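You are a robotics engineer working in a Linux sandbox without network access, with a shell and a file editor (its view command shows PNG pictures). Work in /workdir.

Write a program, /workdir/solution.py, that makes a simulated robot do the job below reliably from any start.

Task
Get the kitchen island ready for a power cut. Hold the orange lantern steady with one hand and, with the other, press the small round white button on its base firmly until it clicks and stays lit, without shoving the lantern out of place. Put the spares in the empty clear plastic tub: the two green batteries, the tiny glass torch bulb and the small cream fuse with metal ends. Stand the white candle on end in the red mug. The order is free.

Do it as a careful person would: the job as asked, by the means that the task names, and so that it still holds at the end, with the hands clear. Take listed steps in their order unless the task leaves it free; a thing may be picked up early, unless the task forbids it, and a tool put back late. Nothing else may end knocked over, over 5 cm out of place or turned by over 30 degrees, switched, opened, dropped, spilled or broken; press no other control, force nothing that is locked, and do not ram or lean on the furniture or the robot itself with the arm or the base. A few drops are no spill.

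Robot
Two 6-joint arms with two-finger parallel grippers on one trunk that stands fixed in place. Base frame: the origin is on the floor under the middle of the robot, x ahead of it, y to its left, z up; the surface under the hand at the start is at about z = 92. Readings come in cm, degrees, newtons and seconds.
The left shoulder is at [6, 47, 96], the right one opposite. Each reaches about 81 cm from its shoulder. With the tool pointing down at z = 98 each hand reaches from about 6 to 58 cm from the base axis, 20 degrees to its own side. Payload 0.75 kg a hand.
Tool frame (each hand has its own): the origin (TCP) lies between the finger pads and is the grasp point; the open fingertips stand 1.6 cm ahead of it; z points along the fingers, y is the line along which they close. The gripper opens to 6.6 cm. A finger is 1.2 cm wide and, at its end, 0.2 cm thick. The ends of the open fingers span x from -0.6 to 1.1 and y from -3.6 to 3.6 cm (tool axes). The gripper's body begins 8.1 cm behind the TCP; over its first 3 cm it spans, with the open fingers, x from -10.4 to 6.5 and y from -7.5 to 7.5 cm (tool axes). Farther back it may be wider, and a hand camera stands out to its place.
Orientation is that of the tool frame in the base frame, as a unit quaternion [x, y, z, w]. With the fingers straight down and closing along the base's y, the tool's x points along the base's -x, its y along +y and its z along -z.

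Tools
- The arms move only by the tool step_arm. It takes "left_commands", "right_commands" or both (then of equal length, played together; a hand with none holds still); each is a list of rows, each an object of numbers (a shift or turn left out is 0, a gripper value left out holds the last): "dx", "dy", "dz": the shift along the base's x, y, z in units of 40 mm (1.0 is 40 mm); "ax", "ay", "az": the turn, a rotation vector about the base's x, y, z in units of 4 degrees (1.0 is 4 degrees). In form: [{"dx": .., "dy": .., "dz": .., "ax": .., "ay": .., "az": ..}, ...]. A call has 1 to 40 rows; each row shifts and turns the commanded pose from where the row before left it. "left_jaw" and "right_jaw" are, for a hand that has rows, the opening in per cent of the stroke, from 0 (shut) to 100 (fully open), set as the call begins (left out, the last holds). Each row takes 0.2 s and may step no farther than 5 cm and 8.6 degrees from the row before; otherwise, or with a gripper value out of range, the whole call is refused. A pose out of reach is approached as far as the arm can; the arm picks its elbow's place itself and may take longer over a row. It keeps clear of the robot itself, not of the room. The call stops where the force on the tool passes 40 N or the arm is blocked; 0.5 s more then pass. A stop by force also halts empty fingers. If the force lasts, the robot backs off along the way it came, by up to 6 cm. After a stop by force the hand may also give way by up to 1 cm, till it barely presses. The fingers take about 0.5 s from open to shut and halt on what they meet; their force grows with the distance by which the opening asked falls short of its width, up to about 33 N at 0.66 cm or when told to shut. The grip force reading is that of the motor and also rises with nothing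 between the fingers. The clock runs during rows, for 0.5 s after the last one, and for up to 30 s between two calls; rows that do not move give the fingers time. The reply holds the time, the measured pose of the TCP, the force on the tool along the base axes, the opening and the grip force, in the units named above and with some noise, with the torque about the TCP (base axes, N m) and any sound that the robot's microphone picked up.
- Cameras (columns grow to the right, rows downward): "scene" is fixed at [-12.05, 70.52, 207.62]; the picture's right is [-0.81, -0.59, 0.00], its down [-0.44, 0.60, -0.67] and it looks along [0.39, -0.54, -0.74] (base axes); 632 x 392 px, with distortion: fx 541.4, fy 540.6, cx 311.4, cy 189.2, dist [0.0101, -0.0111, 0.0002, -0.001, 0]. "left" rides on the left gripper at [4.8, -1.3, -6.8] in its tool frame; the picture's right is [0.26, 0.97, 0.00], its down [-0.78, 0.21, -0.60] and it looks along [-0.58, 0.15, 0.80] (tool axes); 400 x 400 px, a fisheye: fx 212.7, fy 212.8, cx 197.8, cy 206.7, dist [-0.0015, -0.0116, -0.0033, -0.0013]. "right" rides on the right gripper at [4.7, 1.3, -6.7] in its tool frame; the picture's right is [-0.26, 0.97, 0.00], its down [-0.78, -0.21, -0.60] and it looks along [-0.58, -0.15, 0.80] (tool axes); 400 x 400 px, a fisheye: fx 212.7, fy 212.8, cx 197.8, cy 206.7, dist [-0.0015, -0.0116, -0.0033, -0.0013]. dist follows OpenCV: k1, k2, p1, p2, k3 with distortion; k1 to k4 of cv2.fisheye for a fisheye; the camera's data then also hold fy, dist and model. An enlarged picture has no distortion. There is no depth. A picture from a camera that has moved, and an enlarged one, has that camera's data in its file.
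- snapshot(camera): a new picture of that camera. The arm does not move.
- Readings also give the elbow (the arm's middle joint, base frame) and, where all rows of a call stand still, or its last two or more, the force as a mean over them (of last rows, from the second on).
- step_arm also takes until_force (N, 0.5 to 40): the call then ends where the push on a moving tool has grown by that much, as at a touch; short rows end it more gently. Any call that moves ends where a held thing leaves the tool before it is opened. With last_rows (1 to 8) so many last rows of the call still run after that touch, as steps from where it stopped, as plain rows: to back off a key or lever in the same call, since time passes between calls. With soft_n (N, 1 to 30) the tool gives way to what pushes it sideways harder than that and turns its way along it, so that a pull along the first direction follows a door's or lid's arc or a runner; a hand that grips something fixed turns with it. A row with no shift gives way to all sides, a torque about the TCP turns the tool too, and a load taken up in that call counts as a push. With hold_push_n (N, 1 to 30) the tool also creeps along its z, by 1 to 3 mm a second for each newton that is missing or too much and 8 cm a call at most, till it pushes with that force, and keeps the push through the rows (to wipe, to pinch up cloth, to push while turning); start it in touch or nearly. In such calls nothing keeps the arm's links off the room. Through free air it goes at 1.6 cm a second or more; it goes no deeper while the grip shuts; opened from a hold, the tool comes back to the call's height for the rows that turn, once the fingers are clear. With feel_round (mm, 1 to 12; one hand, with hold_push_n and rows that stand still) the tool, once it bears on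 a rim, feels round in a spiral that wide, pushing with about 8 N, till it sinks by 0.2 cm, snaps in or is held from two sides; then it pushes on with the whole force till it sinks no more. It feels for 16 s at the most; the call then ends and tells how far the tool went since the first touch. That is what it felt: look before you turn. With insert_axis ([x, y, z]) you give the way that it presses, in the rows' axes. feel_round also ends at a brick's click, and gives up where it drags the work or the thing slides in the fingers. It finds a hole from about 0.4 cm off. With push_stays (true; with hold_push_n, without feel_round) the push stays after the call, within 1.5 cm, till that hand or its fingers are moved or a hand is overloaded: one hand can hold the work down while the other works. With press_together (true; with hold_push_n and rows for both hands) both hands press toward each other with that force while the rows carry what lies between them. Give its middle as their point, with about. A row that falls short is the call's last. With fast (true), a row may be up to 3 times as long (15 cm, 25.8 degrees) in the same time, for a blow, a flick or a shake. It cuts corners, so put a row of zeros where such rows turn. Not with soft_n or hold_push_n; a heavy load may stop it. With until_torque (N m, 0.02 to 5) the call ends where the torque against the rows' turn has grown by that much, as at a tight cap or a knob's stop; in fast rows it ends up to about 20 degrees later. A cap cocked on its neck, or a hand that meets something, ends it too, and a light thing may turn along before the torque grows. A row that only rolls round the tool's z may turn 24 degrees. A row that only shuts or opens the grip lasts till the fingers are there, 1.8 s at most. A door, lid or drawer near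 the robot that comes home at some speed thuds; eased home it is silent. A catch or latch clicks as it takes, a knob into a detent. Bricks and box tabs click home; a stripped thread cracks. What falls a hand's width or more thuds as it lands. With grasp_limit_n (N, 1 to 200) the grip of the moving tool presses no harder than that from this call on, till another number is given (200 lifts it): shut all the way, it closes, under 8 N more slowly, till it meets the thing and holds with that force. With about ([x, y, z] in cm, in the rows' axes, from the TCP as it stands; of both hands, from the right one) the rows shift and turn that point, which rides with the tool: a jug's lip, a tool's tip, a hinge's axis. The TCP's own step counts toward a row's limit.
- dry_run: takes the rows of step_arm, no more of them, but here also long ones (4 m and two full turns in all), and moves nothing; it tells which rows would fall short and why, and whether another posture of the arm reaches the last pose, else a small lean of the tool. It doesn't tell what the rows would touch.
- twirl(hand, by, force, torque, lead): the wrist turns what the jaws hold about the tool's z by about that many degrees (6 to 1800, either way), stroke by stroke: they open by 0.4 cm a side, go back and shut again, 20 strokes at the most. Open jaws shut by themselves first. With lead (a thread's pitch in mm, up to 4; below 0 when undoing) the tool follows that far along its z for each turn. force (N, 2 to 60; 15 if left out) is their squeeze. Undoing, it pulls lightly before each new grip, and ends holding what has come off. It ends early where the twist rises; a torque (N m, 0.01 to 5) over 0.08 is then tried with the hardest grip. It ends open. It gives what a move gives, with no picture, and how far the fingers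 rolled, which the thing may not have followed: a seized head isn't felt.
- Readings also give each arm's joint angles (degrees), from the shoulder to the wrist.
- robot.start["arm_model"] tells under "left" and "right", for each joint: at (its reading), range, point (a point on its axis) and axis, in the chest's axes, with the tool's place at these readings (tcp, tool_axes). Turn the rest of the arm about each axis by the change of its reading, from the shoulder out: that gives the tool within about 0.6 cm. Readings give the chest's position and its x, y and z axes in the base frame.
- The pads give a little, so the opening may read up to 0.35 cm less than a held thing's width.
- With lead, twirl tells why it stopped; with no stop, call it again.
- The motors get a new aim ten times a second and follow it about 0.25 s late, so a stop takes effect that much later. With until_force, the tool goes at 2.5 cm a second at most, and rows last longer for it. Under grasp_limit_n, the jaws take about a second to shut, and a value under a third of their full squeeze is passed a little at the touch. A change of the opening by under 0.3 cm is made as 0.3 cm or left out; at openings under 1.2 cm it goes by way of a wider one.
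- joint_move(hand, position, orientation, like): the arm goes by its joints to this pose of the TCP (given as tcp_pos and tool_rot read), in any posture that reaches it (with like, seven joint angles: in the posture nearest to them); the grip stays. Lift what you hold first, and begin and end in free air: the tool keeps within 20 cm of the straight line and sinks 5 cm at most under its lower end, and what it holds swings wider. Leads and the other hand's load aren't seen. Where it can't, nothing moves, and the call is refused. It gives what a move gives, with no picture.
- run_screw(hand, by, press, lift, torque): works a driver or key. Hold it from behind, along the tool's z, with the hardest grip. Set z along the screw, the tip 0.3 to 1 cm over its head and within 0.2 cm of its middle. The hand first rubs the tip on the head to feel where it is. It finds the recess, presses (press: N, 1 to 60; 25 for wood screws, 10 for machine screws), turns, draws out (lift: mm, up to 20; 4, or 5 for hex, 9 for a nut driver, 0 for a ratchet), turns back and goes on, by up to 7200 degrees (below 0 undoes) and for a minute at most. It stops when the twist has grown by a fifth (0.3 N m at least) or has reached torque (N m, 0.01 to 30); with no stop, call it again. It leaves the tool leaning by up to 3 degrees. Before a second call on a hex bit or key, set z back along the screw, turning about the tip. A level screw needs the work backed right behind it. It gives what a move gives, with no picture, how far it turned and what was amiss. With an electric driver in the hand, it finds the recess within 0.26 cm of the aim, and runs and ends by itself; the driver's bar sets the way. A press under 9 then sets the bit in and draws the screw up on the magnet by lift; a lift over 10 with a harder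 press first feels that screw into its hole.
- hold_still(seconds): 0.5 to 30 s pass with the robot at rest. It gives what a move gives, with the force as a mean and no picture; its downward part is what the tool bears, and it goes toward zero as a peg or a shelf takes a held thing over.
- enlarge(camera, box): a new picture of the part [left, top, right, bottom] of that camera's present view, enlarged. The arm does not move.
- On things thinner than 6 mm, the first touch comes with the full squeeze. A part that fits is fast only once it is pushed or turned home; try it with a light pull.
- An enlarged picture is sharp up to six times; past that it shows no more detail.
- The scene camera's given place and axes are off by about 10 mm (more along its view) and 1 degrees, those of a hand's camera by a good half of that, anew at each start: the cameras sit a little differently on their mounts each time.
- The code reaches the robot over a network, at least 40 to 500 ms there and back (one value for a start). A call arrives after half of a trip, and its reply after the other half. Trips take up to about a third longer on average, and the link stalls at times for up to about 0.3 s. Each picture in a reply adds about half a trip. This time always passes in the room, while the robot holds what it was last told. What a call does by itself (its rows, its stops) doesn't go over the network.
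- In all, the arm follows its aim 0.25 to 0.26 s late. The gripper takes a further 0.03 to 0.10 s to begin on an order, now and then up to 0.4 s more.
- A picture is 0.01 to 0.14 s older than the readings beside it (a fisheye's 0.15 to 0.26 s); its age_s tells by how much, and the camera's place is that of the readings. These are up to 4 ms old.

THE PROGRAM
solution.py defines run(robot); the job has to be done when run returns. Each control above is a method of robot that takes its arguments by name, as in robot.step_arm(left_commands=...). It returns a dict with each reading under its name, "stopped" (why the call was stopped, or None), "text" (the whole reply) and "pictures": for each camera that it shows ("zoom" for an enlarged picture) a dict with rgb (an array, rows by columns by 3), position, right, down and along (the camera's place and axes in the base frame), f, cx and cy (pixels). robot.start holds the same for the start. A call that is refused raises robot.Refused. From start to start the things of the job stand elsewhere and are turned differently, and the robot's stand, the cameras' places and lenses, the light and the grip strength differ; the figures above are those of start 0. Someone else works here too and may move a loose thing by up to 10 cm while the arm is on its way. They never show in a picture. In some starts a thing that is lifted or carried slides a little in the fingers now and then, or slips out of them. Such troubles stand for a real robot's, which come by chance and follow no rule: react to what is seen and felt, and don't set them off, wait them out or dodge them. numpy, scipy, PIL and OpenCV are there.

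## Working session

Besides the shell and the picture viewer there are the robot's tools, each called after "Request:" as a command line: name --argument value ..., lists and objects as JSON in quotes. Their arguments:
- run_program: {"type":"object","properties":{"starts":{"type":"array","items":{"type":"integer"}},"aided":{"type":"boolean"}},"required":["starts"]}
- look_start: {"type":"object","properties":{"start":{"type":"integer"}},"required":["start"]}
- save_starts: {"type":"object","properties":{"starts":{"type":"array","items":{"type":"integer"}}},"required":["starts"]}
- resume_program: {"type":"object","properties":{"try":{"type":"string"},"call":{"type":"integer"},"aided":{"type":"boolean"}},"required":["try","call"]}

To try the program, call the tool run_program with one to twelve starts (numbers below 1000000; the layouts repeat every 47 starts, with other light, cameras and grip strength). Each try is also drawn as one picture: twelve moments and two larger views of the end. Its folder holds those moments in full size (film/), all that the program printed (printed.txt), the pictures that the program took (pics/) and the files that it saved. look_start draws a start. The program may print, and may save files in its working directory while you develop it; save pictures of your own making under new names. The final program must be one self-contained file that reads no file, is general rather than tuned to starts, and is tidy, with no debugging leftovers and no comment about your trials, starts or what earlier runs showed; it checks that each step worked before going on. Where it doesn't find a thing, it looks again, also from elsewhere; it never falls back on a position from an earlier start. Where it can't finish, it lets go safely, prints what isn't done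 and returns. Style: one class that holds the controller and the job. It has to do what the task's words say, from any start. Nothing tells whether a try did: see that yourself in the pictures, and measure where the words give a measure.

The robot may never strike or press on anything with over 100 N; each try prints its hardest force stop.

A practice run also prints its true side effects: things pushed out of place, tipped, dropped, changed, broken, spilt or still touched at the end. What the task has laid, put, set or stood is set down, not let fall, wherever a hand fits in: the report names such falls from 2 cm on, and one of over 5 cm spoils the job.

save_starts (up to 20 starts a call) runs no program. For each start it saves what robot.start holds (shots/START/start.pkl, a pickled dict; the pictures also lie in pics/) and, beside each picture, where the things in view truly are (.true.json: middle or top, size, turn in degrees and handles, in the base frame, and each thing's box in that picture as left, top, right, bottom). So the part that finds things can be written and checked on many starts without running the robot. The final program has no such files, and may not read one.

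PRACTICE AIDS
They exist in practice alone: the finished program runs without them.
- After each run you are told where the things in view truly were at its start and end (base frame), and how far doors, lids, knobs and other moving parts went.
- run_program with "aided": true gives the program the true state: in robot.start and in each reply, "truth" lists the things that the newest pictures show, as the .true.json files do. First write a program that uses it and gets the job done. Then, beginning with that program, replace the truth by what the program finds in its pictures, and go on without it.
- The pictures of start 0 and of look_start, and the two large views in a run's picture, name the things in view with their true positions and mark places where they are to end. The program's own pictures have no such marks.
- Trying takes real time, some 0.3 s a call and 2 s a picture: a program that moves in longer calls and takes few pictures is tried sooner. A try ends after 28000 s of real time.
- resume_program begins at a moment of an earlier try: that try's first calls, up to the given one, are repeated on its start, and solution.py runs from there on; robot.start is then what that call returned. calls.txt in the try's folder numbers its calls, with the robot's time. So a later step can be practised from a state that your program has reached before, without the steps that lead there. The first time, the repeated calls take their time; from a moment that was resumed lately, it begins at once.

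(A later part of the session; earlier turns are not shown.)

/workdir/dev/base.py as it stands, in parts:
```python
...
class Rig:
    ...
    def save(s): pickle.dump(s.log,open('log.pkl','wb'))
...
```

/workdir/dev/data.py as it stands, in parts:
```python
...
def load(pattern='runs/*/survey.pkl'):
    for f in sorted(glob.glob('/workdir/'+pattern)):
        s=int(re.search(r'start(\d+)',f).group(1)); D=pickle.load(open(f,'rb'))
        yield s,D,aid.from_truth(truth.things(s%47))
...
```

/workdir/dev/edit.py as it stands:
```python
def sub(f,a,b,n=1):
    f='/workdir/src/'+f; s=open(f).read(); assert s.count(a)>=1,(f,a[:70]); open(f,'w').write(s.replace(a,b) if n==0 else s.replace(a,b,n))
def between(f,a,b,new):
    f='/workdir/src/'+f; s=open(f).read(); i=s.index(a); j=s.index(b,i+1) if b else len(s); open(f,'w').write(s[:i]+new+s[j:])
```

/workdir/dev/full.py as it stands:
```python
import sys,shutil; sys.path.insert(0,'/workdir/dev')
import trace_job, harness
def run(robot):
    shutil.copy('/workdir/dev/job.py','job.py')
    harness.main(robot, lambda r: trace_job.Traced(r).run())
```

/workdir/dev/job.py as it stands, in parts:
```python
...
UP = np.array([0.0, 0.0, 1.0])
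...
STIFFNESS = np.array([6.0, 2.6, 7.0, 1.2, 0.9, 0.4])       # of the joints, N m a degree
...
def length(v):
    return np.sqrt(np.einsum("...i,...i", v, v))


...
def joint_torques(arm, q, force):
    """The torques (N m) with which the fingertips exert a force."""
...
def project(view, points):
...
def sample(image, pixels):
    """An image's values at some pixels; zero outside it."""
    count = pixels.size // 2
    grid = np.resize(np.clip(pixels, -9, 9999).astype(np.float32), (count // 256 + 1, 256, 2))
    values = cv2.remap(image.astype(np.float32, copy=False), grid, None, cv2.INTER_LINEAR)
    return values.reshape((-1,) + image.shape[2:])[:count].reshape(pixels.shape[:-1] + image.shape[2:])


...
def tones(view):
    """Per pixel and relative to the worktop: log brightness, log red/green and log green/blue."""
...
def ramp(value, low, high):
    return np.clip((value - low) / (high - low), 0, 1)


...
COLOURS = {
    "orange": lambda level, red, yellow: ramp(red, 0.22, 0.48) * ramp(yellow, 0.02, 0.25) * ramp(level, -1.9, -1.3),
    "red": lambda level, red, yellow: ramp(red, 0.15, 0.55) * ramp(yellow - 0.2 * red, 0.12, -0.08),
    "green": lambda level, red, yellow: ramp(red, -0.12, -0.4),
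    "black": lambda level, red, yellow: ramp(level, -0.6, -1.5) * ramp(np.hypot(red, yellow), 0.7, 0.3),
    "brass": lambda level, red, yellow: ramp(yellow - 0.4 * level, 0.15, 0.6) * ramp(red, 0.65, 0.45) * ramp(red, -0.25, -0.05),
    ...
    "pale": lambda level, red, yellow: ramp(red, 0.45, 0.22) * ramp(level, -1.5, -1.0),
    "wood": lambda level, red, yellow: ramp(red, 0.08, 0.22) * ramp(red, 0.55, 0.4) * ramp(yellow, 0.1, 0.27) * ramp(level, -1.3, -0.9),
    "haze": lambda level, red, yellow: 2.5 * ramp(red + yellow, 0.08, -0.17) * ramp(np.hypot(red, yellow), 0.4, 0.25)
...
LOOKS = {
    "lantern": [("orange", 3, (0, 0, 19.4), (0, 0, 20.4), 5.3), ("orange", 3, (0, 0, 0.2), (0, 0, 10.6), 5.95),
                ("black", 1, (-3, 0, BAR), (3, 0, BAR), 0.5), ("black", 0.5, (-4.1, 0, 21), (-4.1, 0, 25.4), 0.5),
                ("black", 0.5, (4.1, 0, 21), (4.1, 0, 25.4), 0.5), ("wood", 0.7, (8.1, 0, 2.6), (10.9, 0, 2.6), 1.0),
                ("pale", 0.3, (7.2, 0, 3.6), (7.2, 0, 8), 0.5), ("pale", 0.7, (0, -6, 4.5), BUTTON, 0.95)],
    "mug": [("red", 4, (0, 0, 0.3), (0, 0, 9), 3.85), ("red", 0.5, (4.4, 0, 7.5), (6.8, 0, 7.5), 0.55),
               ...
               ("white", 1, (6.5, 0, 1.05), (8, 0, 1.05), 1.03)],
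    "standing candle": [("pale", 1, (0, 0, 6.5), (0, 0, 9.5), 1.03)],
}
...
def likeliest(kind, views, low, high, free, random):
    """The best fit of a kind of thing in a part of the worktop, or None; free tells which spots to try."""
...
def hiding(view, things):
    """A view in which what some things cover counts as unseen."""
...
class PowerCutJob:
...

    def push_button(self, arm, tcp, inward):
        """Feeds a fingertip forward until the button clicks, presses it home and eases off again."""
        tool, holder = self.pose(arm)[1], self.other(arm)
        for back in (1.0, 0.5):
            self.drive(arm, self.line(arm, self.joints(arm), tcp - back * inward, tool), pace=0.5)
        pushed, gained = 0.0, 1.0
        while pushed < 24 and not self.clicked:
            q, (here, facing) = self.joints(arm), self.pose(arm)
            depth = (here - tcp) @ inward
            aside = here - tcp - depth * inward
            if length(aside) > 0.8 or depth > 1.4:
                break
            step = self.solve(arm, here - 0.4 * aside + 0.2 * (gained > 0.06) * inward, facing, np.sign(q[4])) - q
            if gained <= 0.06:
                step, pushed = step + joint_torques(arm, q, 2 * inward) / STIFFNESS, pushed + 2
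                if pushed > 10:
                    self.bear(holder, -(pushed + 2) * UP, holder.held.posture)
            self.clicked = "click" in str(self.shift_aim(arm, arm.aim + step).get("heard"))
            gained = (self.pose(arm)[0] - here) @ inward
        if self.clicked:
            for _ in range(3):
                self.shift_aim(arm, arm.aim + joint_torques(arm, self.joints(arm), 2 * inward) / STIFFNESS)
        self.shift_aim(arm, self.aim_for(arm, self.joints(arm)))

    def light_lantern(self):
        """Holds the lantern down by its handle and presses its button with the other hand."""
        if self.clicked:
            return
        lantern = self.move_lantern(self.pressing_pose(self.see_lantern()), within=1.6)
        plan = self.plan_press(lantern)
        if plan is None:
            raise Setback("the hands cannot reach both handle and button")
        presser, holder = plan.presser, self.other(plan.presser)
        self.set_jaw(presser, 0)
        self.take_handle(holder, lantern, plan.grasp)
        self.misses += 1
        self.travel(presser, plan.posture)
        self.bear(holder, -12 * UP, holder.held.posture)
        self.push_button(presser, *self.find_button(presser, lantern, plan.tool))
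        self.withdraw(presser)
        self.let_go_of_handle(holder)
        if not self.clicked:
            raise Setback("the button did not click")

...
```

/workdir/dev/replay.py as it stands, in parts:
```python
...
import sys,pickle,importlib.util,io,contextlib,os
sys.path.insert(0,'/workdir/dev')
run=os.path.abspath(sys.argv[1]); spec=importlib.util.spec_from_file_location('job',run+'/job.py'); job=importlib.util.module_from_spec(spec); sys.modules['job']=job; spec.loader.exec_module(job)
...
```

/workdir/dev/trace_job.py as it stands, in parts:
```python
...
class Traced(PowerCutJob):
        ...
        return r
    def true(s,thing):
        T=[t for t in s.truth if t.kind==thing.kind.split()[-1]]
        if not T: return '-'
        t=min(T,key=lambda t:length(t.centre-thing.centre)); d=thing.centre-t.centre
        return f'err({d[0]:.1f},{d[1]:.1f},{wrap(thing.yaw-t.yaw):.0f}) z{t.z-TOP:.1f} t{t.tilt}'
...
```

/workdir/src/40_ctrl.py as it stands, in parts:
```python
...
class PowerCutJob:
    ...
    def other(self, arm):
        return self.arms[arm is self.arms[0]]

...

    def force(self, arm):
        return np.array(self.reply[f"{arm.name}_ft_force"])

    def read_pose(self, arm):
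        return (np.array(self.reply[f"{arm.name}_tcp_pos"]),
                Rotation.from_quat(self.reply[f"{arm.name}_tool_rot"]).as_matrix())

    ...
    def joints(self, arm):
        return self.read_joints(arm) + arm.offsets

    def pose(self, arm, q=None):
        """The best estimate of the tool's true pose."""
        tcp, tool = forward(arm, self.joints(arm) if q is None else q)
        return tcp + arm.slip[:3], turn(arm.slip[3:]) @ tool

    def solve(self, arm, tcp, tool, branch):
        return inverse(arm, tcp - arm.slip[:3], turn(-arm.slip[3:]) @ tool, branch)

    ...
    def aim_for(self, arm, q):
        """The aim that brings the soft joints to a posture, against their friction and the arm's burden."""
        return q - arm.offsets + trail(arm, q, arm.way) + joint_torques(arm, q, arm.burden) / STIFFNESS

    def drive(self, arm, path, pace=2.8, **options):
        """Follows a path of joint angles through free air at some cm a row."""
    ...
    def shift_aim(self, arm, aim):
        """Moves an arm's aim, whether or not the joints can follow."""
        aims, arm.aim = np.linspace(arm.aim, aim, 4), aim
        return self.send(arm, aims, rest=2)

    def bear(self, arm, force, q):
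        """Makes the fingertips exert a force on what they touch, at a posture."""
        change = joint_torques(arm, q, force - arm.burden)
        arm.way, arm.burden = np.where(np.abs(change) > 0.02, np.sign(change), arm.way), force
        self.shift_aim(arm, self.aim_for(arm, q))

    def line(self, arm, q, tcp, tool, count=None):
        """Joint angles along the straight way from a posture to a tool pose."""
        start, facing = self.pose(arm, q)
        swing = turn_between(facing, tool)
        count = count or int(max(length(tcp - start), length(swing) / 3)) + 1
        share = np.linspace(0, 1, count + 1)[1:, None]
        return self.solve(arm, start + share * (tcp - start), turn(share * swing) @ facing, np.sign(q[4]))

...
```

```bash
cd /workdir; sed -n '/^ 236 /,/^ 258 /p' runs/020_start6/log.txt | cut -c1-220; cat dev/calls.py dev/pics.py; grep -B3 -A6 "SETBACK the battery" runs/020_start6/log.txt | cut -c1-160
```

```text
 236    437s  detect lantern ('lantern(64.6,-9.3,0.0,-138)', 0.69, 'err(-0.2,0.0,-1) z13.4 t0')
 236    437s  see_lantern lantern(64.6,-9.3,0.0,-138) 0.69 err(-0.2,0.0,-1) z13.4 t0
 236    437s  plan_press left 4.4 push [ 0.   -0.45  0.89] q [ -50.   38.   78.  111.   25. -153.] hold z [-0.96 -0.03 -0.26] q [ 28.  28.  55.  35.  28. 151.]
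 237    440s  jaw left 0 -> 0.0 F 26.2 tip [23.47 57.12 26.89] z [ 0.29  0.16 -0.94] q [ 30. -35.  94.   0. 101.   1.]
 237    440s  take_handle right lantern *
 239    446s   detect lantern ('lantern(64.6,-9.3,0.0,-138)', 0.69, 'err(-0.2,-0.0,-1) z13.4 t0')
 239    446s   see_lantern lantern(64.5,-9.3,0.0,-138) 0.69 err(-0.3,0.0,-1) z13.4 t0
 243    452s   jaw right 0 -> 0.96 F 33.5 tip [64.41 -9.54 25.44] z [ 0.7   0.67 -0.26] q [ 28.  28.  56.  36.  27. 149.]
 244    452s  take_handle seen lantern(64.6,-9.5,-0.4,-138) 0.46 [([64.8, -9.3, 105.4], -137.0, 0), -0.0]
   STOPPED 246 stopped in row 5 (right hand): the force on the tool passed its limit at 40 N (the readings are from after the stop); the commanded pose is now the measured one
 246    462s SETBACK the right arm was stopped: stopped in row 5 (right hand): the force on the tool passed its limit at 40 N (the readings are from after the stop); the commanded pose is now the measured one
 246    462s recover
 248    464s  before set down [([64.8, -9.3, 105.4], -137.0, 0), -0.0] 0.96
 250    466s  bear [0. 0. 0.] moved [-0.01 -0.01 -0.  ] F [2.5 1.9 2.9] [([64.8, -9.3, 105.4], -137.0, 0), -0.0]
 250    466s  release right 3.8
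 251    468s   jaw right 3.8 -> 3.76 F 0.1 tip [64.32 -9.47 25.47] z [ 0.69  0.68 -0.25] q [ 28.  28.  56.  38.  27. 148.]
 254    471s  let_go_of_handle [([64.8, -9.3, 105.4], -137.0, 0), -0.0]
 257    485s light_lantern
 258    485s  detect lantern ('lantern(64.6,-9.3,0.0,-138)', 0.69, 'err(-0.2,0.0,-1) z13.4 t0')
import sys,pickle,numpy as np
np.set_printoptions(suppress=True,linewidth=200,precision=2)
log=pickle.load(open(sys.argv[1]+'/log.pkl','rb')); a=sys.argv[2]
for i in range(int(sys.argv[3]),int(sys.argv[4])):
    m,k,r=log[i]; rows=k.get(a+'_commands',[])
    d=4*np.array([[x.get(c,0) for c in('dx','dy','dz')] for x in rows]).sum(0) if rows else ''
    print(i,m[:5],len(rows),d,'->',np.array(r.get(a+'_tcp_pos',[])),np.array(r.get(a+'_ft_force',[])).round(0),r.get(a+'_width'),r.get('stopped') or '',r.get('heard') or '')
import sys,pickle,numpy as np,cv2
from PIL import Image
ims=[]; log=None
for a in sys.argv[1:]:
    if not a.isdigit(): log=pickle.load(open(a+'/log.pkl','rb')); continue
    i=int(a)
    while not(log[i][0] in('snapshot','enlarge')): i-=1
    p=list(log[i][2]['pictures'].values())[0]['rgb']; s=400/max(p.shape[:2]); p=cv2.resize(p,None,fx=s,fy=s,interpolation=cv2.INTER_AREA)
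    q=np.zeros((400,400,3),np.uint8); q[:p.shape[0],:p.shape[1]]=p[:400,:400]; ims.append(cv2.putText(q,str(i),(2,16),0,0.6,(0,255,0),2))
c=min(4,len(ims))
while len(ims)%c: ims.append(np.zeros((400,400,3),np.uint8))
Image.fromarray(np.vstack([np.hstack(ims[i:i+c]) for i in range(0,len(ims),c)])).save('/tmp/a.png')
  91    179s    jaw left 5.6 -> 5.6 F 0.0 tip [24.04 57.29 26.86] z [ 0.29  0.16 -0.94] q [ 30. -34.  94.  -0. 101.   1.]
  93    184s    confirm battery(48.1,37.3,0.0,0) -> battery(48.1,37.2,0.0,0) 0.58 reg err(-1.2,1.6,33) z3.1 t0
  95    186s    confirm battery(48.1,37.2,0.0,0) -> battery(48.1,37.2,0.0,0) 0.00 reg err(-4.5,6.5,27) z3.0 t0
  95    186s SETBACK the battery does not show where it was
  95    186s recover
  99    196s deliver battery tub
  99    196s  check_delivery tub
  99    196s  pick battery .
  99    196s   plan left 1137 grasps -> tub 15.5 at [64.89 16.87  1.69] z [ 0.74 -0.04 -0.67] roll 0.00
  99    196s   plan right 0 grasps -> tub None
```

```bash
cd /workdir; python3 dev/calls.py runs/020_start1 right 175 181; python3 dev/calls.py runs/020_start1 right 200 205; python3 dev/calls.py runs/020_start1 right 225 231; echo; python3 dev/calls.py runs/020_start25 right 162 167; echo; python3 dev/calls.py runs/020_start6 right 242 248; python3 - <<'E'
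import pickle
log=pickle.load(open('/workdir/runs/020_start6/log.pkl','rb'))
for i in (245,246): print(i,{k:(v if not isinstance(v,list) else len(v)) for k,v in log[i][1].items()},log[i][2]['text'][:900]); 
print([{k:round(v,2) for k,v in r.items()} for r in log[246][1].get('right_commands',[])])
E
python3 dev/pics.py runs/020_start1 172 235 238 runs/020_start25 160
```

```text
175 step_ 4 [ 0.51  0.84 -2.93] -> [43.93 -6.97 94.78] [-4. -7.  7.] 3.63  
176 step_ 3 [0. 0. 0.] -> [44.05 -6.89 94.77] [3. 1. 8.] 1.96  
177 step_ 5 [-0.71 -1.45  5.33] -> [43.   -7.98 97.63] [ 0.  1. -9.] 1.96  
178 step_ 5 [-0.2  -0.8   3.72] -> [42.93 -8.13 98.48] [7. 5. 3.] 0.0 stopped in row 1 (right hand): the held thing left the tool; the commanded pose is now the measured one 
179 step_ 4 [-0.13 -0.83  3.65] -> [ 42.85  -8.9  100.58] [ 3.  3. -8.] 0.0  
180 step_ 2 [0.05 0.58 0.93] -> [ 43.15  -8.55 101.55] [ 9.  5. -2.] 0.0  
200 step_ 5 [ 0.13  0.75 -3.18] -> [42.77 -7.82 95.  ] [ 0. -1.  5.] 3.6  
201 step_ 3 [0. 0. 0.] -> [42.74 -7.8  94.97] [ 1. -1.  6.] 1.96  
202 step_ 5 [-0.13 -1.26  4.99] -> [42.45 -8.78 97.49] [-0.  0. -9.] 1.96  
203 step_ 5 [ 0.02 -0.61  3.43] -> [ 42.56  -9.19 101.04] [2. 2. 1.] 0.0 stopped in row 5 (right hand): the held thing left the tool; the commanded pose is now the measured one 
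204 step_ 2 [-0.03 -0.51  1.53] -> [ 42.5   -9.52 101.12] [-1.  1. -8.] 0.0  
225 step_ 5 [-0.06  0.48 -3.47] -> [44.81 -9.72 94.72] [3. 1. 7.] 3.6  
226 step_ 3 [0. 0. 0.] -> [44.79 -9.7  94.65] [-3. -3.  5.] 1.96  
227 step_ 5 [-0.24 -1.02  5.16] -> [ 44.33 -10.61  97.09] [ 0.  2. -9.] 1.96  
228 step_ 5 [-0.   -0.28  3.65] -> [ 44.62 -10.74 100.93] [ 2.  1. -8.] 1.96  
229 step_ 24 [  7.   -14.57  13.6 ] -> [ 46.02 -20.71 107.83] [-6. -5. -5.] 0.0 stopped in row 10 (right hand): the held thing left the tool; the commanded pose is now the measured one 
230 hold_ 0  -> [ 46.03 -20.71 107.85] [-5. -4. -4.] 0.0  

162 step_ 5 [ 0.25 -0.02 -3.4 ] -> [ 34.29 -22.05  93.88] [2. 2. 6.] 3.58  
163 step_ 3 [0. 0. 0.] -> [ 34.29 -22.06  93.8 ] [-3. -3.  5.] 1.98  
164 step_ 5 [-0.06  0.06  4.75] -> [ 34.12 -22.21  96.83] [ 0.  2. -9.] 1.98  
165 step_ 5 [-0.23  0.24  3.28] -> [ 34.04 -21.83 100.23] [1. 3. 2.] 0.0 stopped in row 5 (right hand): the held thing left the tool; the commanded pose is now the measured one 
166 step_ 2 [ 0.11 -0.29  1.28] -> [ 34.14 -22.1  100.66] [-0.  1. -6.] 0.0  

242 step_ 5 [ 1.3   1.73 -2.02] -> [ 63.33 -10.43 117.8 ] [-14.  -9.  -3.] 3.8  
243 step_ 3 [0. 0. 0.] -> [ 63.33 -10.32 117.8 ] [-9. -4.  1.] 0.96  
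244 snaps 0  -> [] [] None  
245 step_ 0  -> [ 63.36 -10.29 117.8 ] [-6. -3.  0.] 0.96  
246 step_ 5 [ 0.46  0.68 -5.88] -> [ 63.33 -10.29 117.78] [6. 4. 3.] 0.96 stopped in row 5 (right hand): the force on the tool passed its limit at 40 N (the readings are from after the stop); the commanded pose is now the measured one 
247 hold_ 0  -> [ 63.33 -10.3  117.77] [5. 3. 4.] 0.96  
245 {'left_commands': 36} time: 460.4
left_tcp_pos: [56.15, 0.32, 97.37]
left_tool_rot: [-0.029, 0.796, -0.281, 0.535]
left_ft_force: [-4.4, 3.9, 3.8]
left_ft_torque: [-0.07, -0.12, 0.3]
left_width: 0.0
left_finger_force: 25.5
left_joint angles: [49.4, 38.7, 0.0, 76.9, -109.6, 24.2, 147.8]
left_elbow: [21.21, 29.21, 115.69]
right_tcp_pos: [63.36, -10.29, 117.8]
right_tool_rot: [0.751, 0.259, 0.553, -0.253]
right_ft_force: [-6.5, -3.2, 0.3]
right_ft_torque: [-0.25, 0.1, 0.12]
right_width: 0.96
right_finger_force: 33.2
right_joint angles: [28.4, 28.3, 0.0, 55.1, 34.8, 26.4, 149.5]
right_elbow: [23.09, -37.81, 119.59]
left joints allow a turn about the tool's z of: [320.0, -20.0]
chest position: [-0.01, 0.02, 96.0]
chest axes: [[1.0, 0.0, 0.0001], [0.0, 1.0, 0.0001], [-0.0001, -0.0001, 1.0]]
246 {'right_commands': 5} time: 462.1
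left_tcp_pos: [56.13, 0.35, 97.29]
left_tool_rot: [-0.027, 0.797, -0.28, 0.535]
left_ft_force: [-1.1, 1.0, -1.4]
left_mean force: [-2.26, 3.01, 3.6]
left_ft_torque: [0.03, -0.21, 0.21]
left_width: 0.0
left_finger_force: 26.0
left_joint angles: [49.4, 38.7, 0.0, 76.9, -109.3, 24.2, 147.4]
left_elbow: [21.21, 29.21, 115.69]
right_tcp_pos: [63.33, -10.29, 117.78]
right_tool_rot: [0.75, 0.259, 0.551, -0.257]
right_ft_force: [6.3, 4.0, 2.9]
right_mean force: [18.46, 6.45, 30.09]
right_ft_torque: [-0.01, -0.13, -0.08]
right_width: 0.96
right_finger_force: 32.7
right_joint angles: [28.2, 28.3, 0.0, 55.2, 35.9, 26.6, 148.8]
right_elbow: [23.21, -37.79, 119.6]
right joints allow a turn about the tool's z of: [20.0, -320.0]
chest position: [0.0, 0.02, 96.0]
chest axes: [[1.0, 0.0, 0.0], [0.0, 1.0, 0.0001], [0.0, -0.0001, 1.0]]
stops so far: 1, the hardest at 40 N
stopped in row 5 (righ
[{'dx': 0.05, 'dy': 0.06, 'dz': -0.49, 'ax': -0.33, 'ay': 0.45, 'az': 0.11}, {'dx': 0.04, 'dy': 0.06, 'dz': -0.49, 'ax': -0.33, 'ay': 0.45, 'az': 0.11}, {'dx': 0.03, 'dy': 0.05, 'dz': -0.49, 'ax': -0.33, 'ay': 0.45, 'az': 0.12}, {'dx': 0.0}, {'dx': 0.0}]
```

View /tmp/a.png

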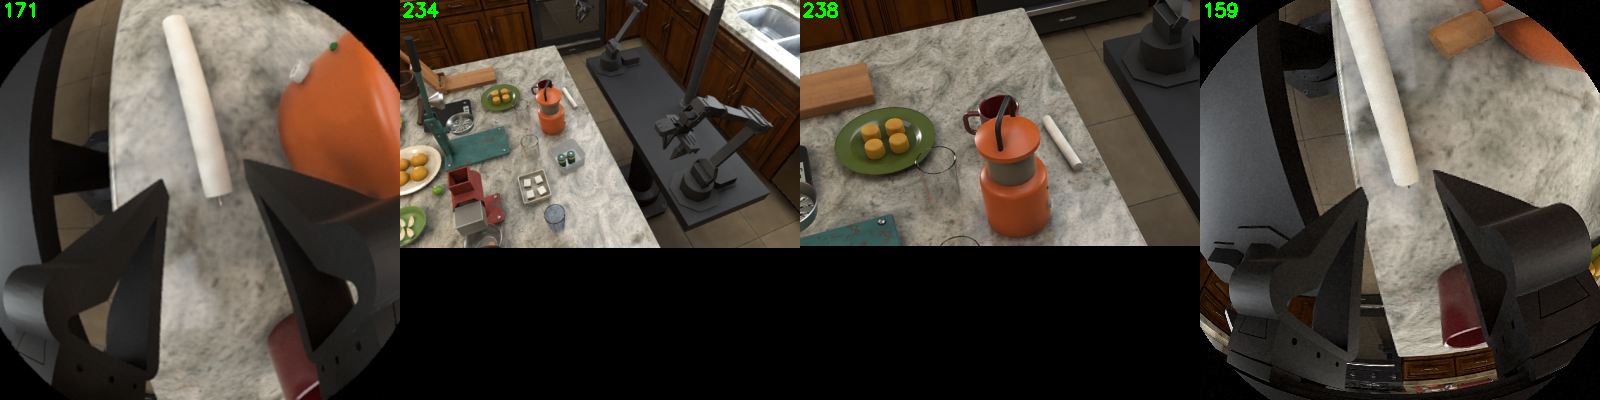

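```bash
cd /workdir; grep -hE "jaw right 0 -> 1\.9|jaw left 0 -> 1\.9" -B2 runs/01[6-9]*/log.txt runs/020_start[69]/log.txt | grep -E "jaw|confirm" | awk '/confirm/{c=$0} /jaw/{print substr(c,50,60); print}' | cut -c1-120; cat > solution.py <<'E'
import numpy as np
def run(robot):
    def show(tag):
        r=robot.snapshot(camera='scene')
        t=[t for t in r['truth'] if 'candle' in t['name']]
        print(tag,[(x['centre'],x.get('foot_top_z')) for x in t])
    show('start')
    for i in range(7):
        r=robot.step_arm(right_commands=[{'dz':0.3,'dy':-0.05}])
        print(r['time'],r['right_tcp_pos'],r['right_width'],r['stopped']); show(i)
    for i in range(3):
        r=robot.hold_still(seconds=3); print(r['time'],r['right_width']); show('h')
    robot.snapshot(camera='right')
E
```

```text
9) -> candle(35.4,-44.3,0.0,-120) 0.88 reg err(0.3,0.4,0) z1
 213    372s    jaw right 0 -> 1.94 F 32.6 tip [ 32.7  -48.78   0.13] z [ 0.09  0.17 -0.98] q [-12. -14. 131.  13.  61. 
4) -> candle(33.2,-20.3,0.0,-114) 0.71 reg err(-0.4,0.0,-1) 
 158    285s    jaw right 0 -> 1.96 F 27.0 tip [ 31.06 -25.57   0.13] z [ 0.02 -0.01 -1.  ] q [ 41.  -1. 115.  -1.  65. 
 -> candle(42.6,-0.6,0.0,101) 0.56 reg err(0.2,-0.2,-179) z1
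 162    274s    jaw right 0 -> 1.96 F 29.0 tip [41.72  3.97  0.56] z [ 0.09  0.46 -0.88] q [ 50.  38.  61.  16.  57. 121
9) -> candle(47.2,-43.2,0.0,-129) 0.67 reg err(0.4,-0.4,0) z
 194    325s    jaw right 0 -> 1.96 F 28.8 tip [ 43.86 -47.16   0.01] z [ 0.01  0.01 -1.  ] q [ -1.   7. 105.   0.  67. 
-> candle(39.8,-10.4,0.0,78) 0.60 reg err(-0.4,-1.1,0) z1.0 
 216    373s    jaw right 0 -> 1.98 F 31.1 tip [40.61 -6.4   0.29] z [ 0.2   0.05 -0.98] q [ 52.  31.  69.  -7.  71. -24
0) -> candle(35.2,-44.5,0.0,-119) 0.90 reg err(0.1,0.2,1) z1
 305    641s    jaw right 0 -> 1.94 F 33.4 tip [ 32.58 -49.22   0.19] z [ 0.07  0.11 -0.99] q [-10. -14. 130.   8.  62. 
) -> candle(51.9,-10.1,0.0,-84) 0.76 reg err(-0.2,-0.0,-0) z
 171    316s    jaw right 0 -> 1.96 F 32.5 tip [ 52.31 -14.56   0.2 ] z [-0.05  0.45 -0.89] q [ 25.  38.  62.  26.  73. 
 -> candle(46.8,-7.1,0.0,-87) 0.67 reg err(0.1,-0.3,0) z1.0 
 160    285s    jaw right 0 -> 1.98 F 23.4 tip [ 47.12 -12.2    0.44] z [-0.02  0.58 -0.82] q [ 29.  27.  83.  36.  59. 
```

Request:
resume_program --try "020_start1" --call 176 --aided true

```text
start 1: the program ran to its end; ended at 320 s after 22 calls; force stops 0; side effects: none; picture: runs/021_start1/film.png
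truly, at the start (base frame, cm): wind-up lantern middle [55.0, -3.0, 105.4], turned -120.0 degrees; lantern switch middle [49.5, 0.2, 96.5], slid to -0.0 (shut 0.0, open 0.4); torch battery middle [46.6, 47.3, 95.0], turned -43.0 degrees; food tub middle [54.3, 19.5, 95.5], turned 102.0 degrees; torch battery middle [54.9, 49.6, 95.0], turned 149.0 degrees; cartridge fuse middle [42.0, 35.3, 92.7], turned 51.0 degrees; household candle middle [42.4, -0.4, 93.0], turned -170.0 degrees; red mug middle [54.1, -24.4, 96.5], turned -20.0 degrees; juice glass middle [67.0, 45.0, 96.8], turned 90.0 degrees; island gadget cupboard right drawer middle [51.8, -46.6, 76.8], slid to 0.0 (shut 0.0, open 30.0)
truly, at the end (base frame, cm): wind-up lantern middle [55.0, -3.0, 105.4], turned -120.0 degrees; lantern switch middle [49.5, 0.2, 96.5], slid to -0.0 (shut 0.0, open 0.4); torch battery middle [53.2, 20.0, 95.4], turned -37.0 degrees; food tub middle [54.3, 19.5, 95.5], turned 102.0 degrees; torch battery middle [57.4, 20.3, 95.4], turned 94.0 degrees; cartridge fuse middle [53.8, 17.1, 93.1], turned -140.0 degrees; household candle middle [43.0, -1.6, 93.1], turned -172.0 degrees; red mug middle [54.1, -24.4, 96.5], turned -20.0 degrees; lantern crank middle [50.6, -10.7, 95.5], turned to 0.0 degrees (shut 0.0, open 360.0); island gadget cupboard left drawer middle [51.8, -5.3, 76.8], slid to 0.0 (shut 0.0, open 30.0); juice glass middle [67.0, -13.0, 96.8], turned 90.0 degrees; juice glass middle [68.0, 10.0, 96.8], turned 90.0 degrees; fried plantain piece middle [72.6, -28.6, 93.9], turned 90.0 degrees; fried plantain piece middle [72.6, -33.4, 93.9], turned 90.0 degrees; side plate middle [75.0, -31.0, 93.0], turned 90.0 degrees; fried plantain piece middle [77.4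, -28.6, 93.9], turned 90.0 degrees
truly, parts that move: lantern switch slides from 0 (shut) to 4 (open) mm: -0 at the start, -0 to -0 on the way, -0 at the end; island gadget cupboard right drawer slides from 0 (shut) to 300 (open) mm: 0 at the start, 0 to 0 on the way, 0 at the end; island bowl cupboard right drawer slides from 0 (shut) to 300 (open) mm: 0 at the start, 0 to 0 on the way, 0 at the end; lantern crank turns from 0 (shut) to 360 (open) degrees: 0 at the start, 0 to 0 on the way, 0 at the end; island gadget cupboard left drawer slides from 0 (shut) to 300 (open) mm: 0 at the start, 0 to 0 on the way, 0 at the end
start [([42.5, -0.3, 93.0], [92.0, 94.1])]
302.4 [43.9, -6.98, 94.79] 1.96 None
0 [([42.4, -0.4, 93.0], [92.0, 94.1])]
303.3 [43.72, -7.15, 95.05] 1.96 None
1 [([42.2, -0.7, 93.2], [92.1, 94.4])]
304.3 [43.67, -7.3, 95.6] 1.96 None
2 [([42.2, -0.8, 93.7], [92.5, 95.0])]
305.3 [43.71, -7.38, 96.86] 1.96 None
3 [([42.3, -0.9, 95.0], [93.8, 96.2])]
306.3 [43.88, -7.55, 98.04] 2.06 None
4 [([43.0, -1.5, 93.1], [91.7, 94.5])]
307.5 [43.84, -7.57, 98.48] 0.0 stopped in row 1 (right hand): the held thing left the tool; the commanded pose is now the measured one
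5 [([43.0, -1.6, 93.1], [91.7, 94.4])]
308.5 [43.78, -7.71, 98.84] 0.0 None
6 [([43.0, -1.6, 93.1], [91.7, 94.4])]
312.3 0.0
h [([43.0, -1.6, 93.1], [91.7, 94.4])]
316.1 0.0
h [([43.0, -1.6, 93.1], [91.7, 94.4])]
319.9 0.0
h [([43.0, -1.6, 93.1], [91.7, 94.4])]
```

```bash
cd /workdir; cp dev/full.py solution.py; (python3 dev/replay.py runs/020_start1 240 & python3 dev/replay.py runs/020_start25 208; wait; python3 dev/replay.py runs/020_start6 193 & python3 dev/replay.py runs/020_start9 182; wait); cat > /tmp/t.py <<'E'
import sys,pickle; sys.path.insert(0,'/workdir/dev')
from job import *
from PIL import Image
np.set_printoptions(precision=2,suppress=True,linewidth=200)
ims=[]
for r in '020_start1 020_start25 020_start6 020_start9 019_start1 019_start14'.split():
    for c in pickle.load(open(f'/workdir/runs/{r}/cases.pkl','rb')):
        if c['kind']=='standing candle':
            for v in c['views']:
                p=project(v,c['point']+8*UP); h=12*v.focal[0]/length(c['point']+8*UP-v.position)
                M=np.array([[150/h,0,150-p[0]*150/h],[0,150/h,150-p[1]*150/h]])
                ims.append(cv2.putText(cv2.warpAffine(v.rgb.astype(np.uint8),M,(300,300)),r[4:],(2,16),0,0.5,(0,255,0),1))
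while len(ims)%4: ims.append(ims[0]*0)
Image.fromarray(np.vstack([np.hstack(ims[i:i+4]) for i in range(0,len(ims),4)])).save('/tmp/a.png')
E
python3 /tmp/t.py
```

```text
end 45 cases
end 53 cases
end 36 cases
end 39 cases
```

View /tmp/a.png

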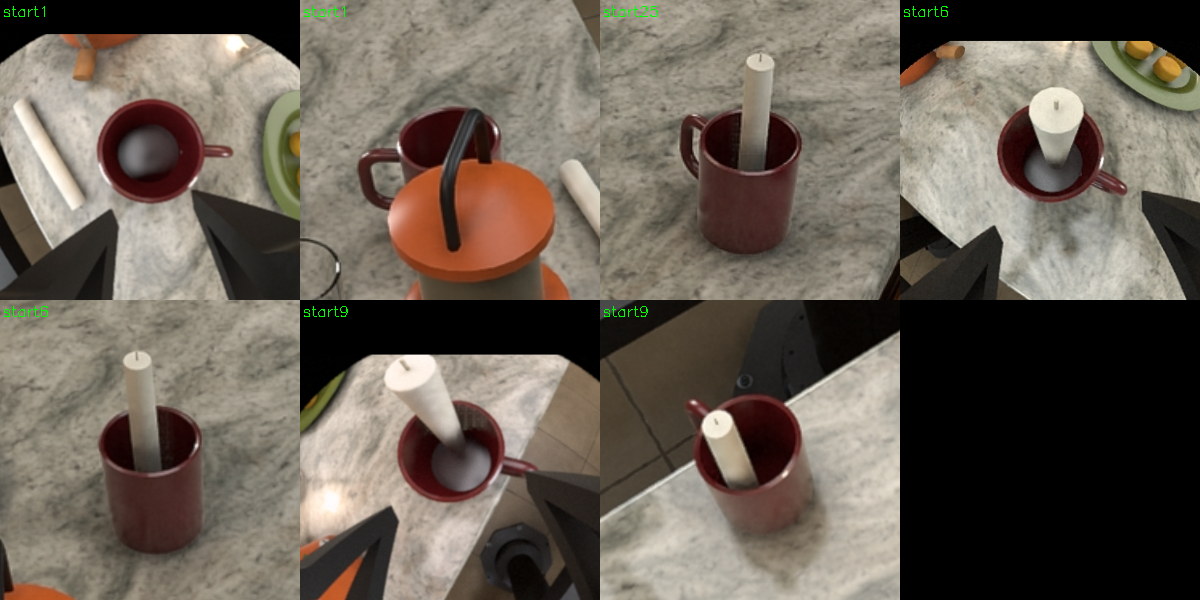

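```bash
cd /workdir; cat > /tmp/t.py <<'E'
import sys,pickle; sys.path.insert(0,'/workdir/dev')
from job import *
import job
np.set_printoptions(precision=2,suppress=True,linewidth=200)
rnd=np.random.default_rng(0)
job.COLOURS['wax']=lambda level,red,yellow: ramp(red,0.4,0.2)*ramp(level,-1.1,-0.6)*ramp(yellow,-0.06,0.0)
for r in '020_start1 020_start25 020_start6 020_start9 019_start1 019_start14 018_start4'.split():
  for c in pickle.load(open(f'/workdir/runs/{r}/cases.pkl','rb')):
    if c['kind']=='standing candle' or c['kind']=='mug' and c['what']=='confirm':
        if c['kind']=='mug' and c['n']>0 and any(t.kind=='standing candle' for t in c['things']): continue
        out=[]
        for col in 'pale','wax':
            job.LOOKS['standing candle']=[(col,1,(0,0,6.5),(0,0,9.5),1.03)]
            vs=[hiding(v,[t for t in c['things'] if t.kind!='standing candle']) for v in c['views'] if v]
            t=likeliest('standing candle',vs,c['point'][:2]-2.8,c['point'][:2]+2.8,lambda p:np.ones(p.shape[:-1],bool),rnd)
            out.append(t and round(t.score,2))
        print(r,c['n'],c['kind'],out,t and [sample(tones(v),project(v,t.centre[None]+8*UP))[0] for v in vs])
E
python3 /tmp/t.py
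```

```text
020_start1 238 mug [0.5, None] None
020_start1 238 standing candle [0.5, None] None
020_start25 191 mug [None, None] None
020_start25 206 standing candle [0.71, 0.54] [array([-0.16,  0.05,  0.  ], dtype=float32)]
020_start6 176 mug [None, None] None
020_start6 191 standing candle [0.54, 0.56] [array([-0.1 , -0.02,  0.01], dtype=float32), array([-0.48,  0.05, -0.  ], dtype=float32)]
020_start9 165 mug [0.97, 0.91] [array([-1.06,  0.04, -0.01], dtype=float32), array([0.02, 0.03, 0.06], dtype=float32)]
020_start9 180 standing candle [0.59, 0.55] [array([-1.23,  0.22, -0.11], dtype=float32), array([ 0.28, -0.  , -0.  ], dtype=float32)]
```

```bash
cd /workdir; for d in runs/020_start{1,6,9} runs/019_start{1,11,14} runs/018_start4; do echo == $d; grep -E " bear \[.*-1[0-9]\.|  push \[" $d/log.txt | sed -E 's/\[\(\[//; s/heard None//' | cut -c1-125; done
```

```text
== runs/020_start1
 256    463s  bear [ -0.  -0. -12.] moved [-0.05  0.03 -0.02] F [-13.3  -6.2  13.6] 55.1, -3.0, 105.4], -120.0, 0), -0.0]
 265    471s    push [ 0.05 -0.38 -0.07] F [ -5. -16.   2.]  
 267    473s    push [ 0.09 -0.25  0.05] F [ -6. -18.   2.] heard click 55.1, -3.0, 105.4], -120.0, 0), 0.17]
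 269    474s    push [ 0.07 -0.2   0.06] F [ -2. -10.   2.]  55.1, -3.0, 105.4], -120.0, 0), 0.21]
 271    476s    push [ 0.   -0.18  0.03] F [ -4. -15.   2.]  55.1, -3.0, 105.4], -120.0, 0), 0.25]
 273    478s    push [ 0.01 -0.15  0.04] F [ -1. -12.   2.]  55.1, -3.0, 105.4], -120.0, 0), 0.27]
 275    480s    push [ 0.02 -0.12  0.05] F [-1. -8.  4.]  55.1, -3.0, 105.4], -120.0, 0), 0.3]
== runs/020_start6
 205    378s   bear [0. 0. 6.] moved [0.06 0.05 0.12] F [  0.7   2.2 -13.3] 64.4, -9.8, 105.5], -75.0, 0), -0.0]
 210    391s   bear [0. 0. 0.] moved [ 0.11 -0.02 -0.05] F [ 1.2 -0.6  6.4] 64.5, -10.2, 105.4], -110.0, 0), -0.0]
 226    416s   bear [0. 0. 6.] moved [ 0.1  -0.11  0.02] F [18.6  8.5 -4.2] 64.7, -10.3, 105.5], -102.0, 1), -0.0]
 272    514s  bear [ -0.  -0. -12.] moved [-0.25 -0.12  0.02] F [-12.4  -7.6  11.8] 64.6, -9.4, 105.5], -137.0, 1), -0.0]
 281    524s    push [ 0.03 -0.17 -0.2 ] F [  0. -22.   5.]  
 282    526s    push [ 0.02  0.02 -0.06] F [  0. -24.   4.]  
 284    528s    push [ 0.03  0.26 -0.04] F [  0. -26.   4.] heard click 64.6, -9.4, 105.5], -137.0, 1), 0.26]
 286    530s    push [ 0.02  0.31 -0.04] F [  1. -25.   4.]  64.7, -9.4, 105.5], -137.0, 1), 0.3]
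 288    531s    push [ 0.01  0.33 -0.05] F [ 0. -8.  3.]  64.7, -9.4, 105.5], -137.0, 1), 0.35]
 290    533s    push [ 0.    0.34 -0.05] F [  1. -21.   4.]  64.7, -9.4, 105.5], -137.0, 1), 0.35]
 292    535s    push [ 0.    0.35 -0.18] F [  1. -12.   3.]  64.7, -9.4, 105.5], -137.0, 0), 0.34]
 323    593s   bear [0. 0. 0.] moved [-0.05 -0.02 -0.01] F [-13.1  -4.   -0.6] 64.5, -9.8, 105.4], -91.0, 0), -0.0]
 339    618s   bear [0. 0. 6.] moved [ 0.04 -0.01  0.09] F [ -0.3   0.1 -11.9] 64.6, -9.9, 105.5], -91.0, 0), -0.0]
== runs/020_start9
 199    359s   bear [0. 0. 0.] moved [ 0.05 -0.01 -0.03] F [-14.3 -18.5  -0.9] 57.4, -8.6, 105.4], -52.0, 0), -0.0]
 237    424s   bear [0. 0. 6.] moved [ 0.03 -0.03  0.04] F [ -7.5  -2.9 -19.1] 57.6, -8.6, 105.4], -106.0, 0)]
 261    466s  bear [ -0.  -0. -12.] moved [-0.01 -0.05 -0.22] F [10.3  4.1 25.6] 57.9, -8.5, 105.4], -114.0, 0)]
 270    474s    push [ 0.03 -0.32  0.04] F [-10. -18.   2.]  
 271    476s    push [-0.1  -0.17 -0.06] F [ -9. -16.   3.]  
 272    477s    push [ 0.04 -0.04 -0.11] F [-11. -20.   2.]  
 274    479s    push [ 0.19  0.12 -0.13] F [-12. -21.   1.] heard click 57.9, -8.5, 105.4], -113.0, 0), 0.23]
 276    481s    push [ 0.24  0.16 -0.08] F [-10. -20.   1.]  57.9, -8.5, 105.4], -113.0, 0), 0.25]
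 278    482s    push [ 0.22  0.18 -0.07] F [ -5. -16.   2.]  57.9, -8.5, 105.4], -113.0, 0), 0.28]
 280    484s    push [0.2  0.21 0.01] F [ -7. -15.   3.]  57.9, -8.5, 105.4], -113.0, 0), 0.32]
 282    486s    push [0.29 0.25 0.13] F [ 2. -1.  5.]  57.9, -8.5, 105.4], -113.0, 0), 0.36]
 305    524s   bear [0. 0. 6.] moved [-0.04 -0.03  0.95] F [-14.9 -17.9 -25.1] 58.0, -8.4, 106.4], -113.0, 1), -0.0]
== runs/019_start1
 230    389s  bear [ -0.  -0. -12.] moved [-0.01  0.04 -0.03] F [-11.2  -7.6  12.8] 55.0, -3.0, 105.4], -120.0, 0), -0.0]
 241    399s    push [-0.02 -0.26 -0.04] F [ -7. -16.   2.]  
 242    401s    push [ 0.1  -0.13  0.05] F [ -6. -17.   1.]  
 244    402s    push [ 0.11  0.04 -0.08] F [ -6. -18.   3.] heard click 55.0, -3.0, 105.4], -120.0, 0), 0.3]
 246    404s    push [ 0.12  0.08 -0.06] F [ -6. -18.   3.]  55.0, -3.0, 105.4], -120.0, 0), 0.34]
 248    406s    push [ 0.11  0.17 -0.07] F [ -6. -19.   2.]  55.0, -3.0, 105.4], -120.0, 0), 0.4]
 250    408s    push [ 0.15  0.19 -0.07] F [ -7. -22.   1.]  55.0, -3.0, 105.4], -120.0, 0), 0.4]
 252    409s    push [ 0.21  0.16 -0.12] F [ -5. -16.   3.]  55.0, -3.0, 105.4], -120.0, 0), 0.4]
== runs/019_start11
 257    440s  bear [ -0.  -0. -12.] moved [-0.06 -0.08 -0.08] F [-0.5 -1.1 19.6] 55.8, -4.4, 105.4], -173.0, 0), -0.0]
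 265    447s    push [-0.13 -0.3  -0.03] F [ 12. -13.   2.]  
 267    449s    push [-0.22 -0.15  0.03] F [ 12. -13.   2.] heard click 55.8, -4.4, 105.4], -173.0, 0), 0.18]
 269    450s    push [-0.25 -0.08  0.07] F [ 6. -7.  3.]  55.8, -4.4, 105.4], -173.0, 0), 0.27]
 271    452s    push [-0.18  0.02  0.02] F [-0. -3.  3.]  55.8, -4.4, 105.4], -173.0, 0), 0.34]
 273    454s    push [ 0.02  0.07 -0.05] F [ 4. -8.  4.]  55.8, -4.4, 105.4], -173.0, 0), 0.4]
 275    455s    push [-0.1   0.01 -0.02] F [ 10. -12.   2.]  55.8, -4.4, 105.4], -173.0, 0), 0.35]
== runs/019_start14
 368    758s  bear [ -0.  -0. -12.] moved [-0.09 -0.1  -0.03] F [-1.7 -2.7 13.8] 45.0, -26.3, 105.4], -153.0, 0), -0.0]
 377    768s    push [-0.05 -0.25  0.1 ] F [ -2. -27.   3.]  
 378    770s    push [-0.07 -0.04 -0.03] F [ -2. -27.   3.]  
 379    772s    push [-0.05  0.15 -0.09] F [ -2. -28.   4.]  
 381    773s    push [-0.07  0.35 -0.09] F [ -3. -28.   4.] heard click 45.0, -26.3, 105.4], -154.0, 0), 0.29]
 383    775s    push [-0.07  0.42 -0.11] F [ -3. -29.   4.]  45.0, -26.3, 105.4], -154.0, 0), 0.37]
 385    777s    push [-0.09  0.47 -0.11] F [ -1. -24.   4.]  45.0, -26.3, 105.4], -154.0, 0), 0.4]
 387    779s    push [-0.12  0.49 -0.1 ] F [ -2. -23.   3.]  45.0, -26.3, 105.4], -154.0, 0), 0.4]
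 389    781s    push [-0.14  0.54 -0.12] F [ -3. -29.   4.]  45.0, -26.3, 105.4], -154.0, 0), 0.4]
== runs/018_start4
 197    354s   bear [0. 0. 6.] moved [-0.03  0.04  0.1 ] F [ -5.2  -9.6 -18.2] 48.1, -21.0, 105.5], 67.0, 0), -0.0]
 203    380s   bear [0. 0. 0.] moved [ 0.05 -0.01 -0.02] F [-14.6  -1.5   0.5] 48.1, -21.6, 105.4], -159.0, 0), -0.0]
 222    414s  bear [ -0.  -0. -12.] moved [-0.02 -0.08 -0.14] F [-0.4  1.6 15.8] 48.1, -21.7, 105.4], -160.0, 0), -0.0]
 230    423s    push [ 0.03 -0.24 -0.11] F [  2. -21.   4.]  
 231    425s    push [ 0.04 -0.08 -0.11] F [  3. -21.   4.]  
 233    426s    push [ 0.03  0.06 -0.15] F [  4. -22.   4.] heard click 48.1, -21.7, 105.4], -160.0, 0), 0.26]
 235    428s    push [ 0.01  0.17 -0.1 ] F [  3. -16.   5.]  48.1, -21.7, 105.4], -160.0, 0), 0.37]
 237    431s    push [ 0.    0.23 -0.1 ] F [  4. -23.   3.]  48.1, -21.7, 105.4], -160.0, 0), 0.4]
 239    433s    push [-0.    0.24 -0.1 ] F [  3. -22.   4.]  48.1, -21.7, 105.4], -160.0, 0), 0.4]
 241    435s    push [-0.07  0.35 -0.08] F [  4. -18.   5.]  48.1, -21.7, 105.4], -161.0, 0), 0.4]
 268    477s   bear [0. 0. 6.] moved [0.06 0.04 0.14] F [-10.2  -1.7 -15.7] 48.2, -21.7, 105.5], -161.0, 0), -0.0]
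```

```bash
cd /workdir; PYTHONPATH=dev python3 - <<'E'
from edit import sub, between
sub('35_find.py','''    "wood": lambda''','''    "wax": lambda level, red, yellow: ramp(red, 0.4, 0.2) * ramp(level, -1.1, -0.6) * ramp(yellow, -0.06, 0.0),
    "wood": lambda''')
sub('35_find.py','''"standing candle": [("pale", 1,''','''"standing candle": [("wax", 1,''')
between('40_ctrl.py','''    def bear(''','''    def line(''','''    def bear(self, arm, force, q):
        """Makes the fingertips exert a force on what they touch, at a posture. It stops short if the strain reads high."""
        change = joint_torques(arm, q, force - arm.burden)
        arm.way = np.where(np.abs(change) > 0.02, np.sign(change), arm.way)
        for arm.burden in np.linspace(arm.burden, force, int(length(force) / 5) + 2)[1:]:
            if length(self.shift_aim(arm, self.aim_for(arm, q))[f"{arm.name}_mean force"]) > 24:
                break

''')
between('40_ctrl.py','''    def force(self, arm)''','''    def read_pose''','')
between('80_lantern.py','''    def push_button''','''    def light_lantern''','''    def push_button(self, arm, tcp, inward):
        """Feeds a fingertip forward until the button clicks, presses it home and eases off again."""
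        tool, holder = self.pose(arm)[1], self.other(arm)
        for back in (1.0, 0.5):
            self.drive(arm, self.line(arm, self.joints(arm), tcp - back * inward, tool), pace=0.5)
        pushed, gained, hardest, deepest = 0.0, 1.0, 24.0, 1.4
        while pushed < hardest:
            q, (here, facing) = self.joints(arm), self.pose(arm)
            depth = (here - tcp) @ inward
            aside = here - tcp - depth * inward
            if length(aside) > 0.8 or depth > deepest:
                break
            step = self.solve(arm, here - 0.4 * aside + 0.2 * (gained > 0.06) * inward, facing, np.sign(q[4])) - q
            if gained <= 0.06:
                step, pushed = step + joint_torques(arm, q, 2 * inward) / STIFFNESS, pushed + 2
            if pushed > 10 and not self.clicked:
                self.bear(holder, holder.burden - 2 * UP, holder.held.posture)
            heard = self.shift_aim(arm, arm.aim + step).get("heard")
            gained = (self.pose(arm)[0] - here) @ inward
            if "click" in str(heard) and not self.clicked:
                self.clicked, hardest, deepest = True, pushed + 8, depth + gained + 0.3
        self.shift_aim(arm, self.aim_for(arm, self.joints(arm)))

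''')
sub('40_ctrl.py','int(length(force) / 5) + 2)[1:]','2 + int(length(force - arm.burden) / 5) * force.any())[1:]')
s=open('dev/trace_job.py').read()
s=s.replace("    def true(s,thing):","    def force(s,arm): return np.array(s.reply.get(arm.name+'_mean force',s.reply[arm.name+'_ft_force']))\n    def true(s,thing):")
open('dev/trace_job.py','w').write(s)
E
bash dev/build.sh; grep -n "self.force" dev/job.py; python3 -c "
import sys; sys.path.insert(0,'dev'); import trace_job"; cmp solution.py dev/full.py
```

```text
(no output)
```

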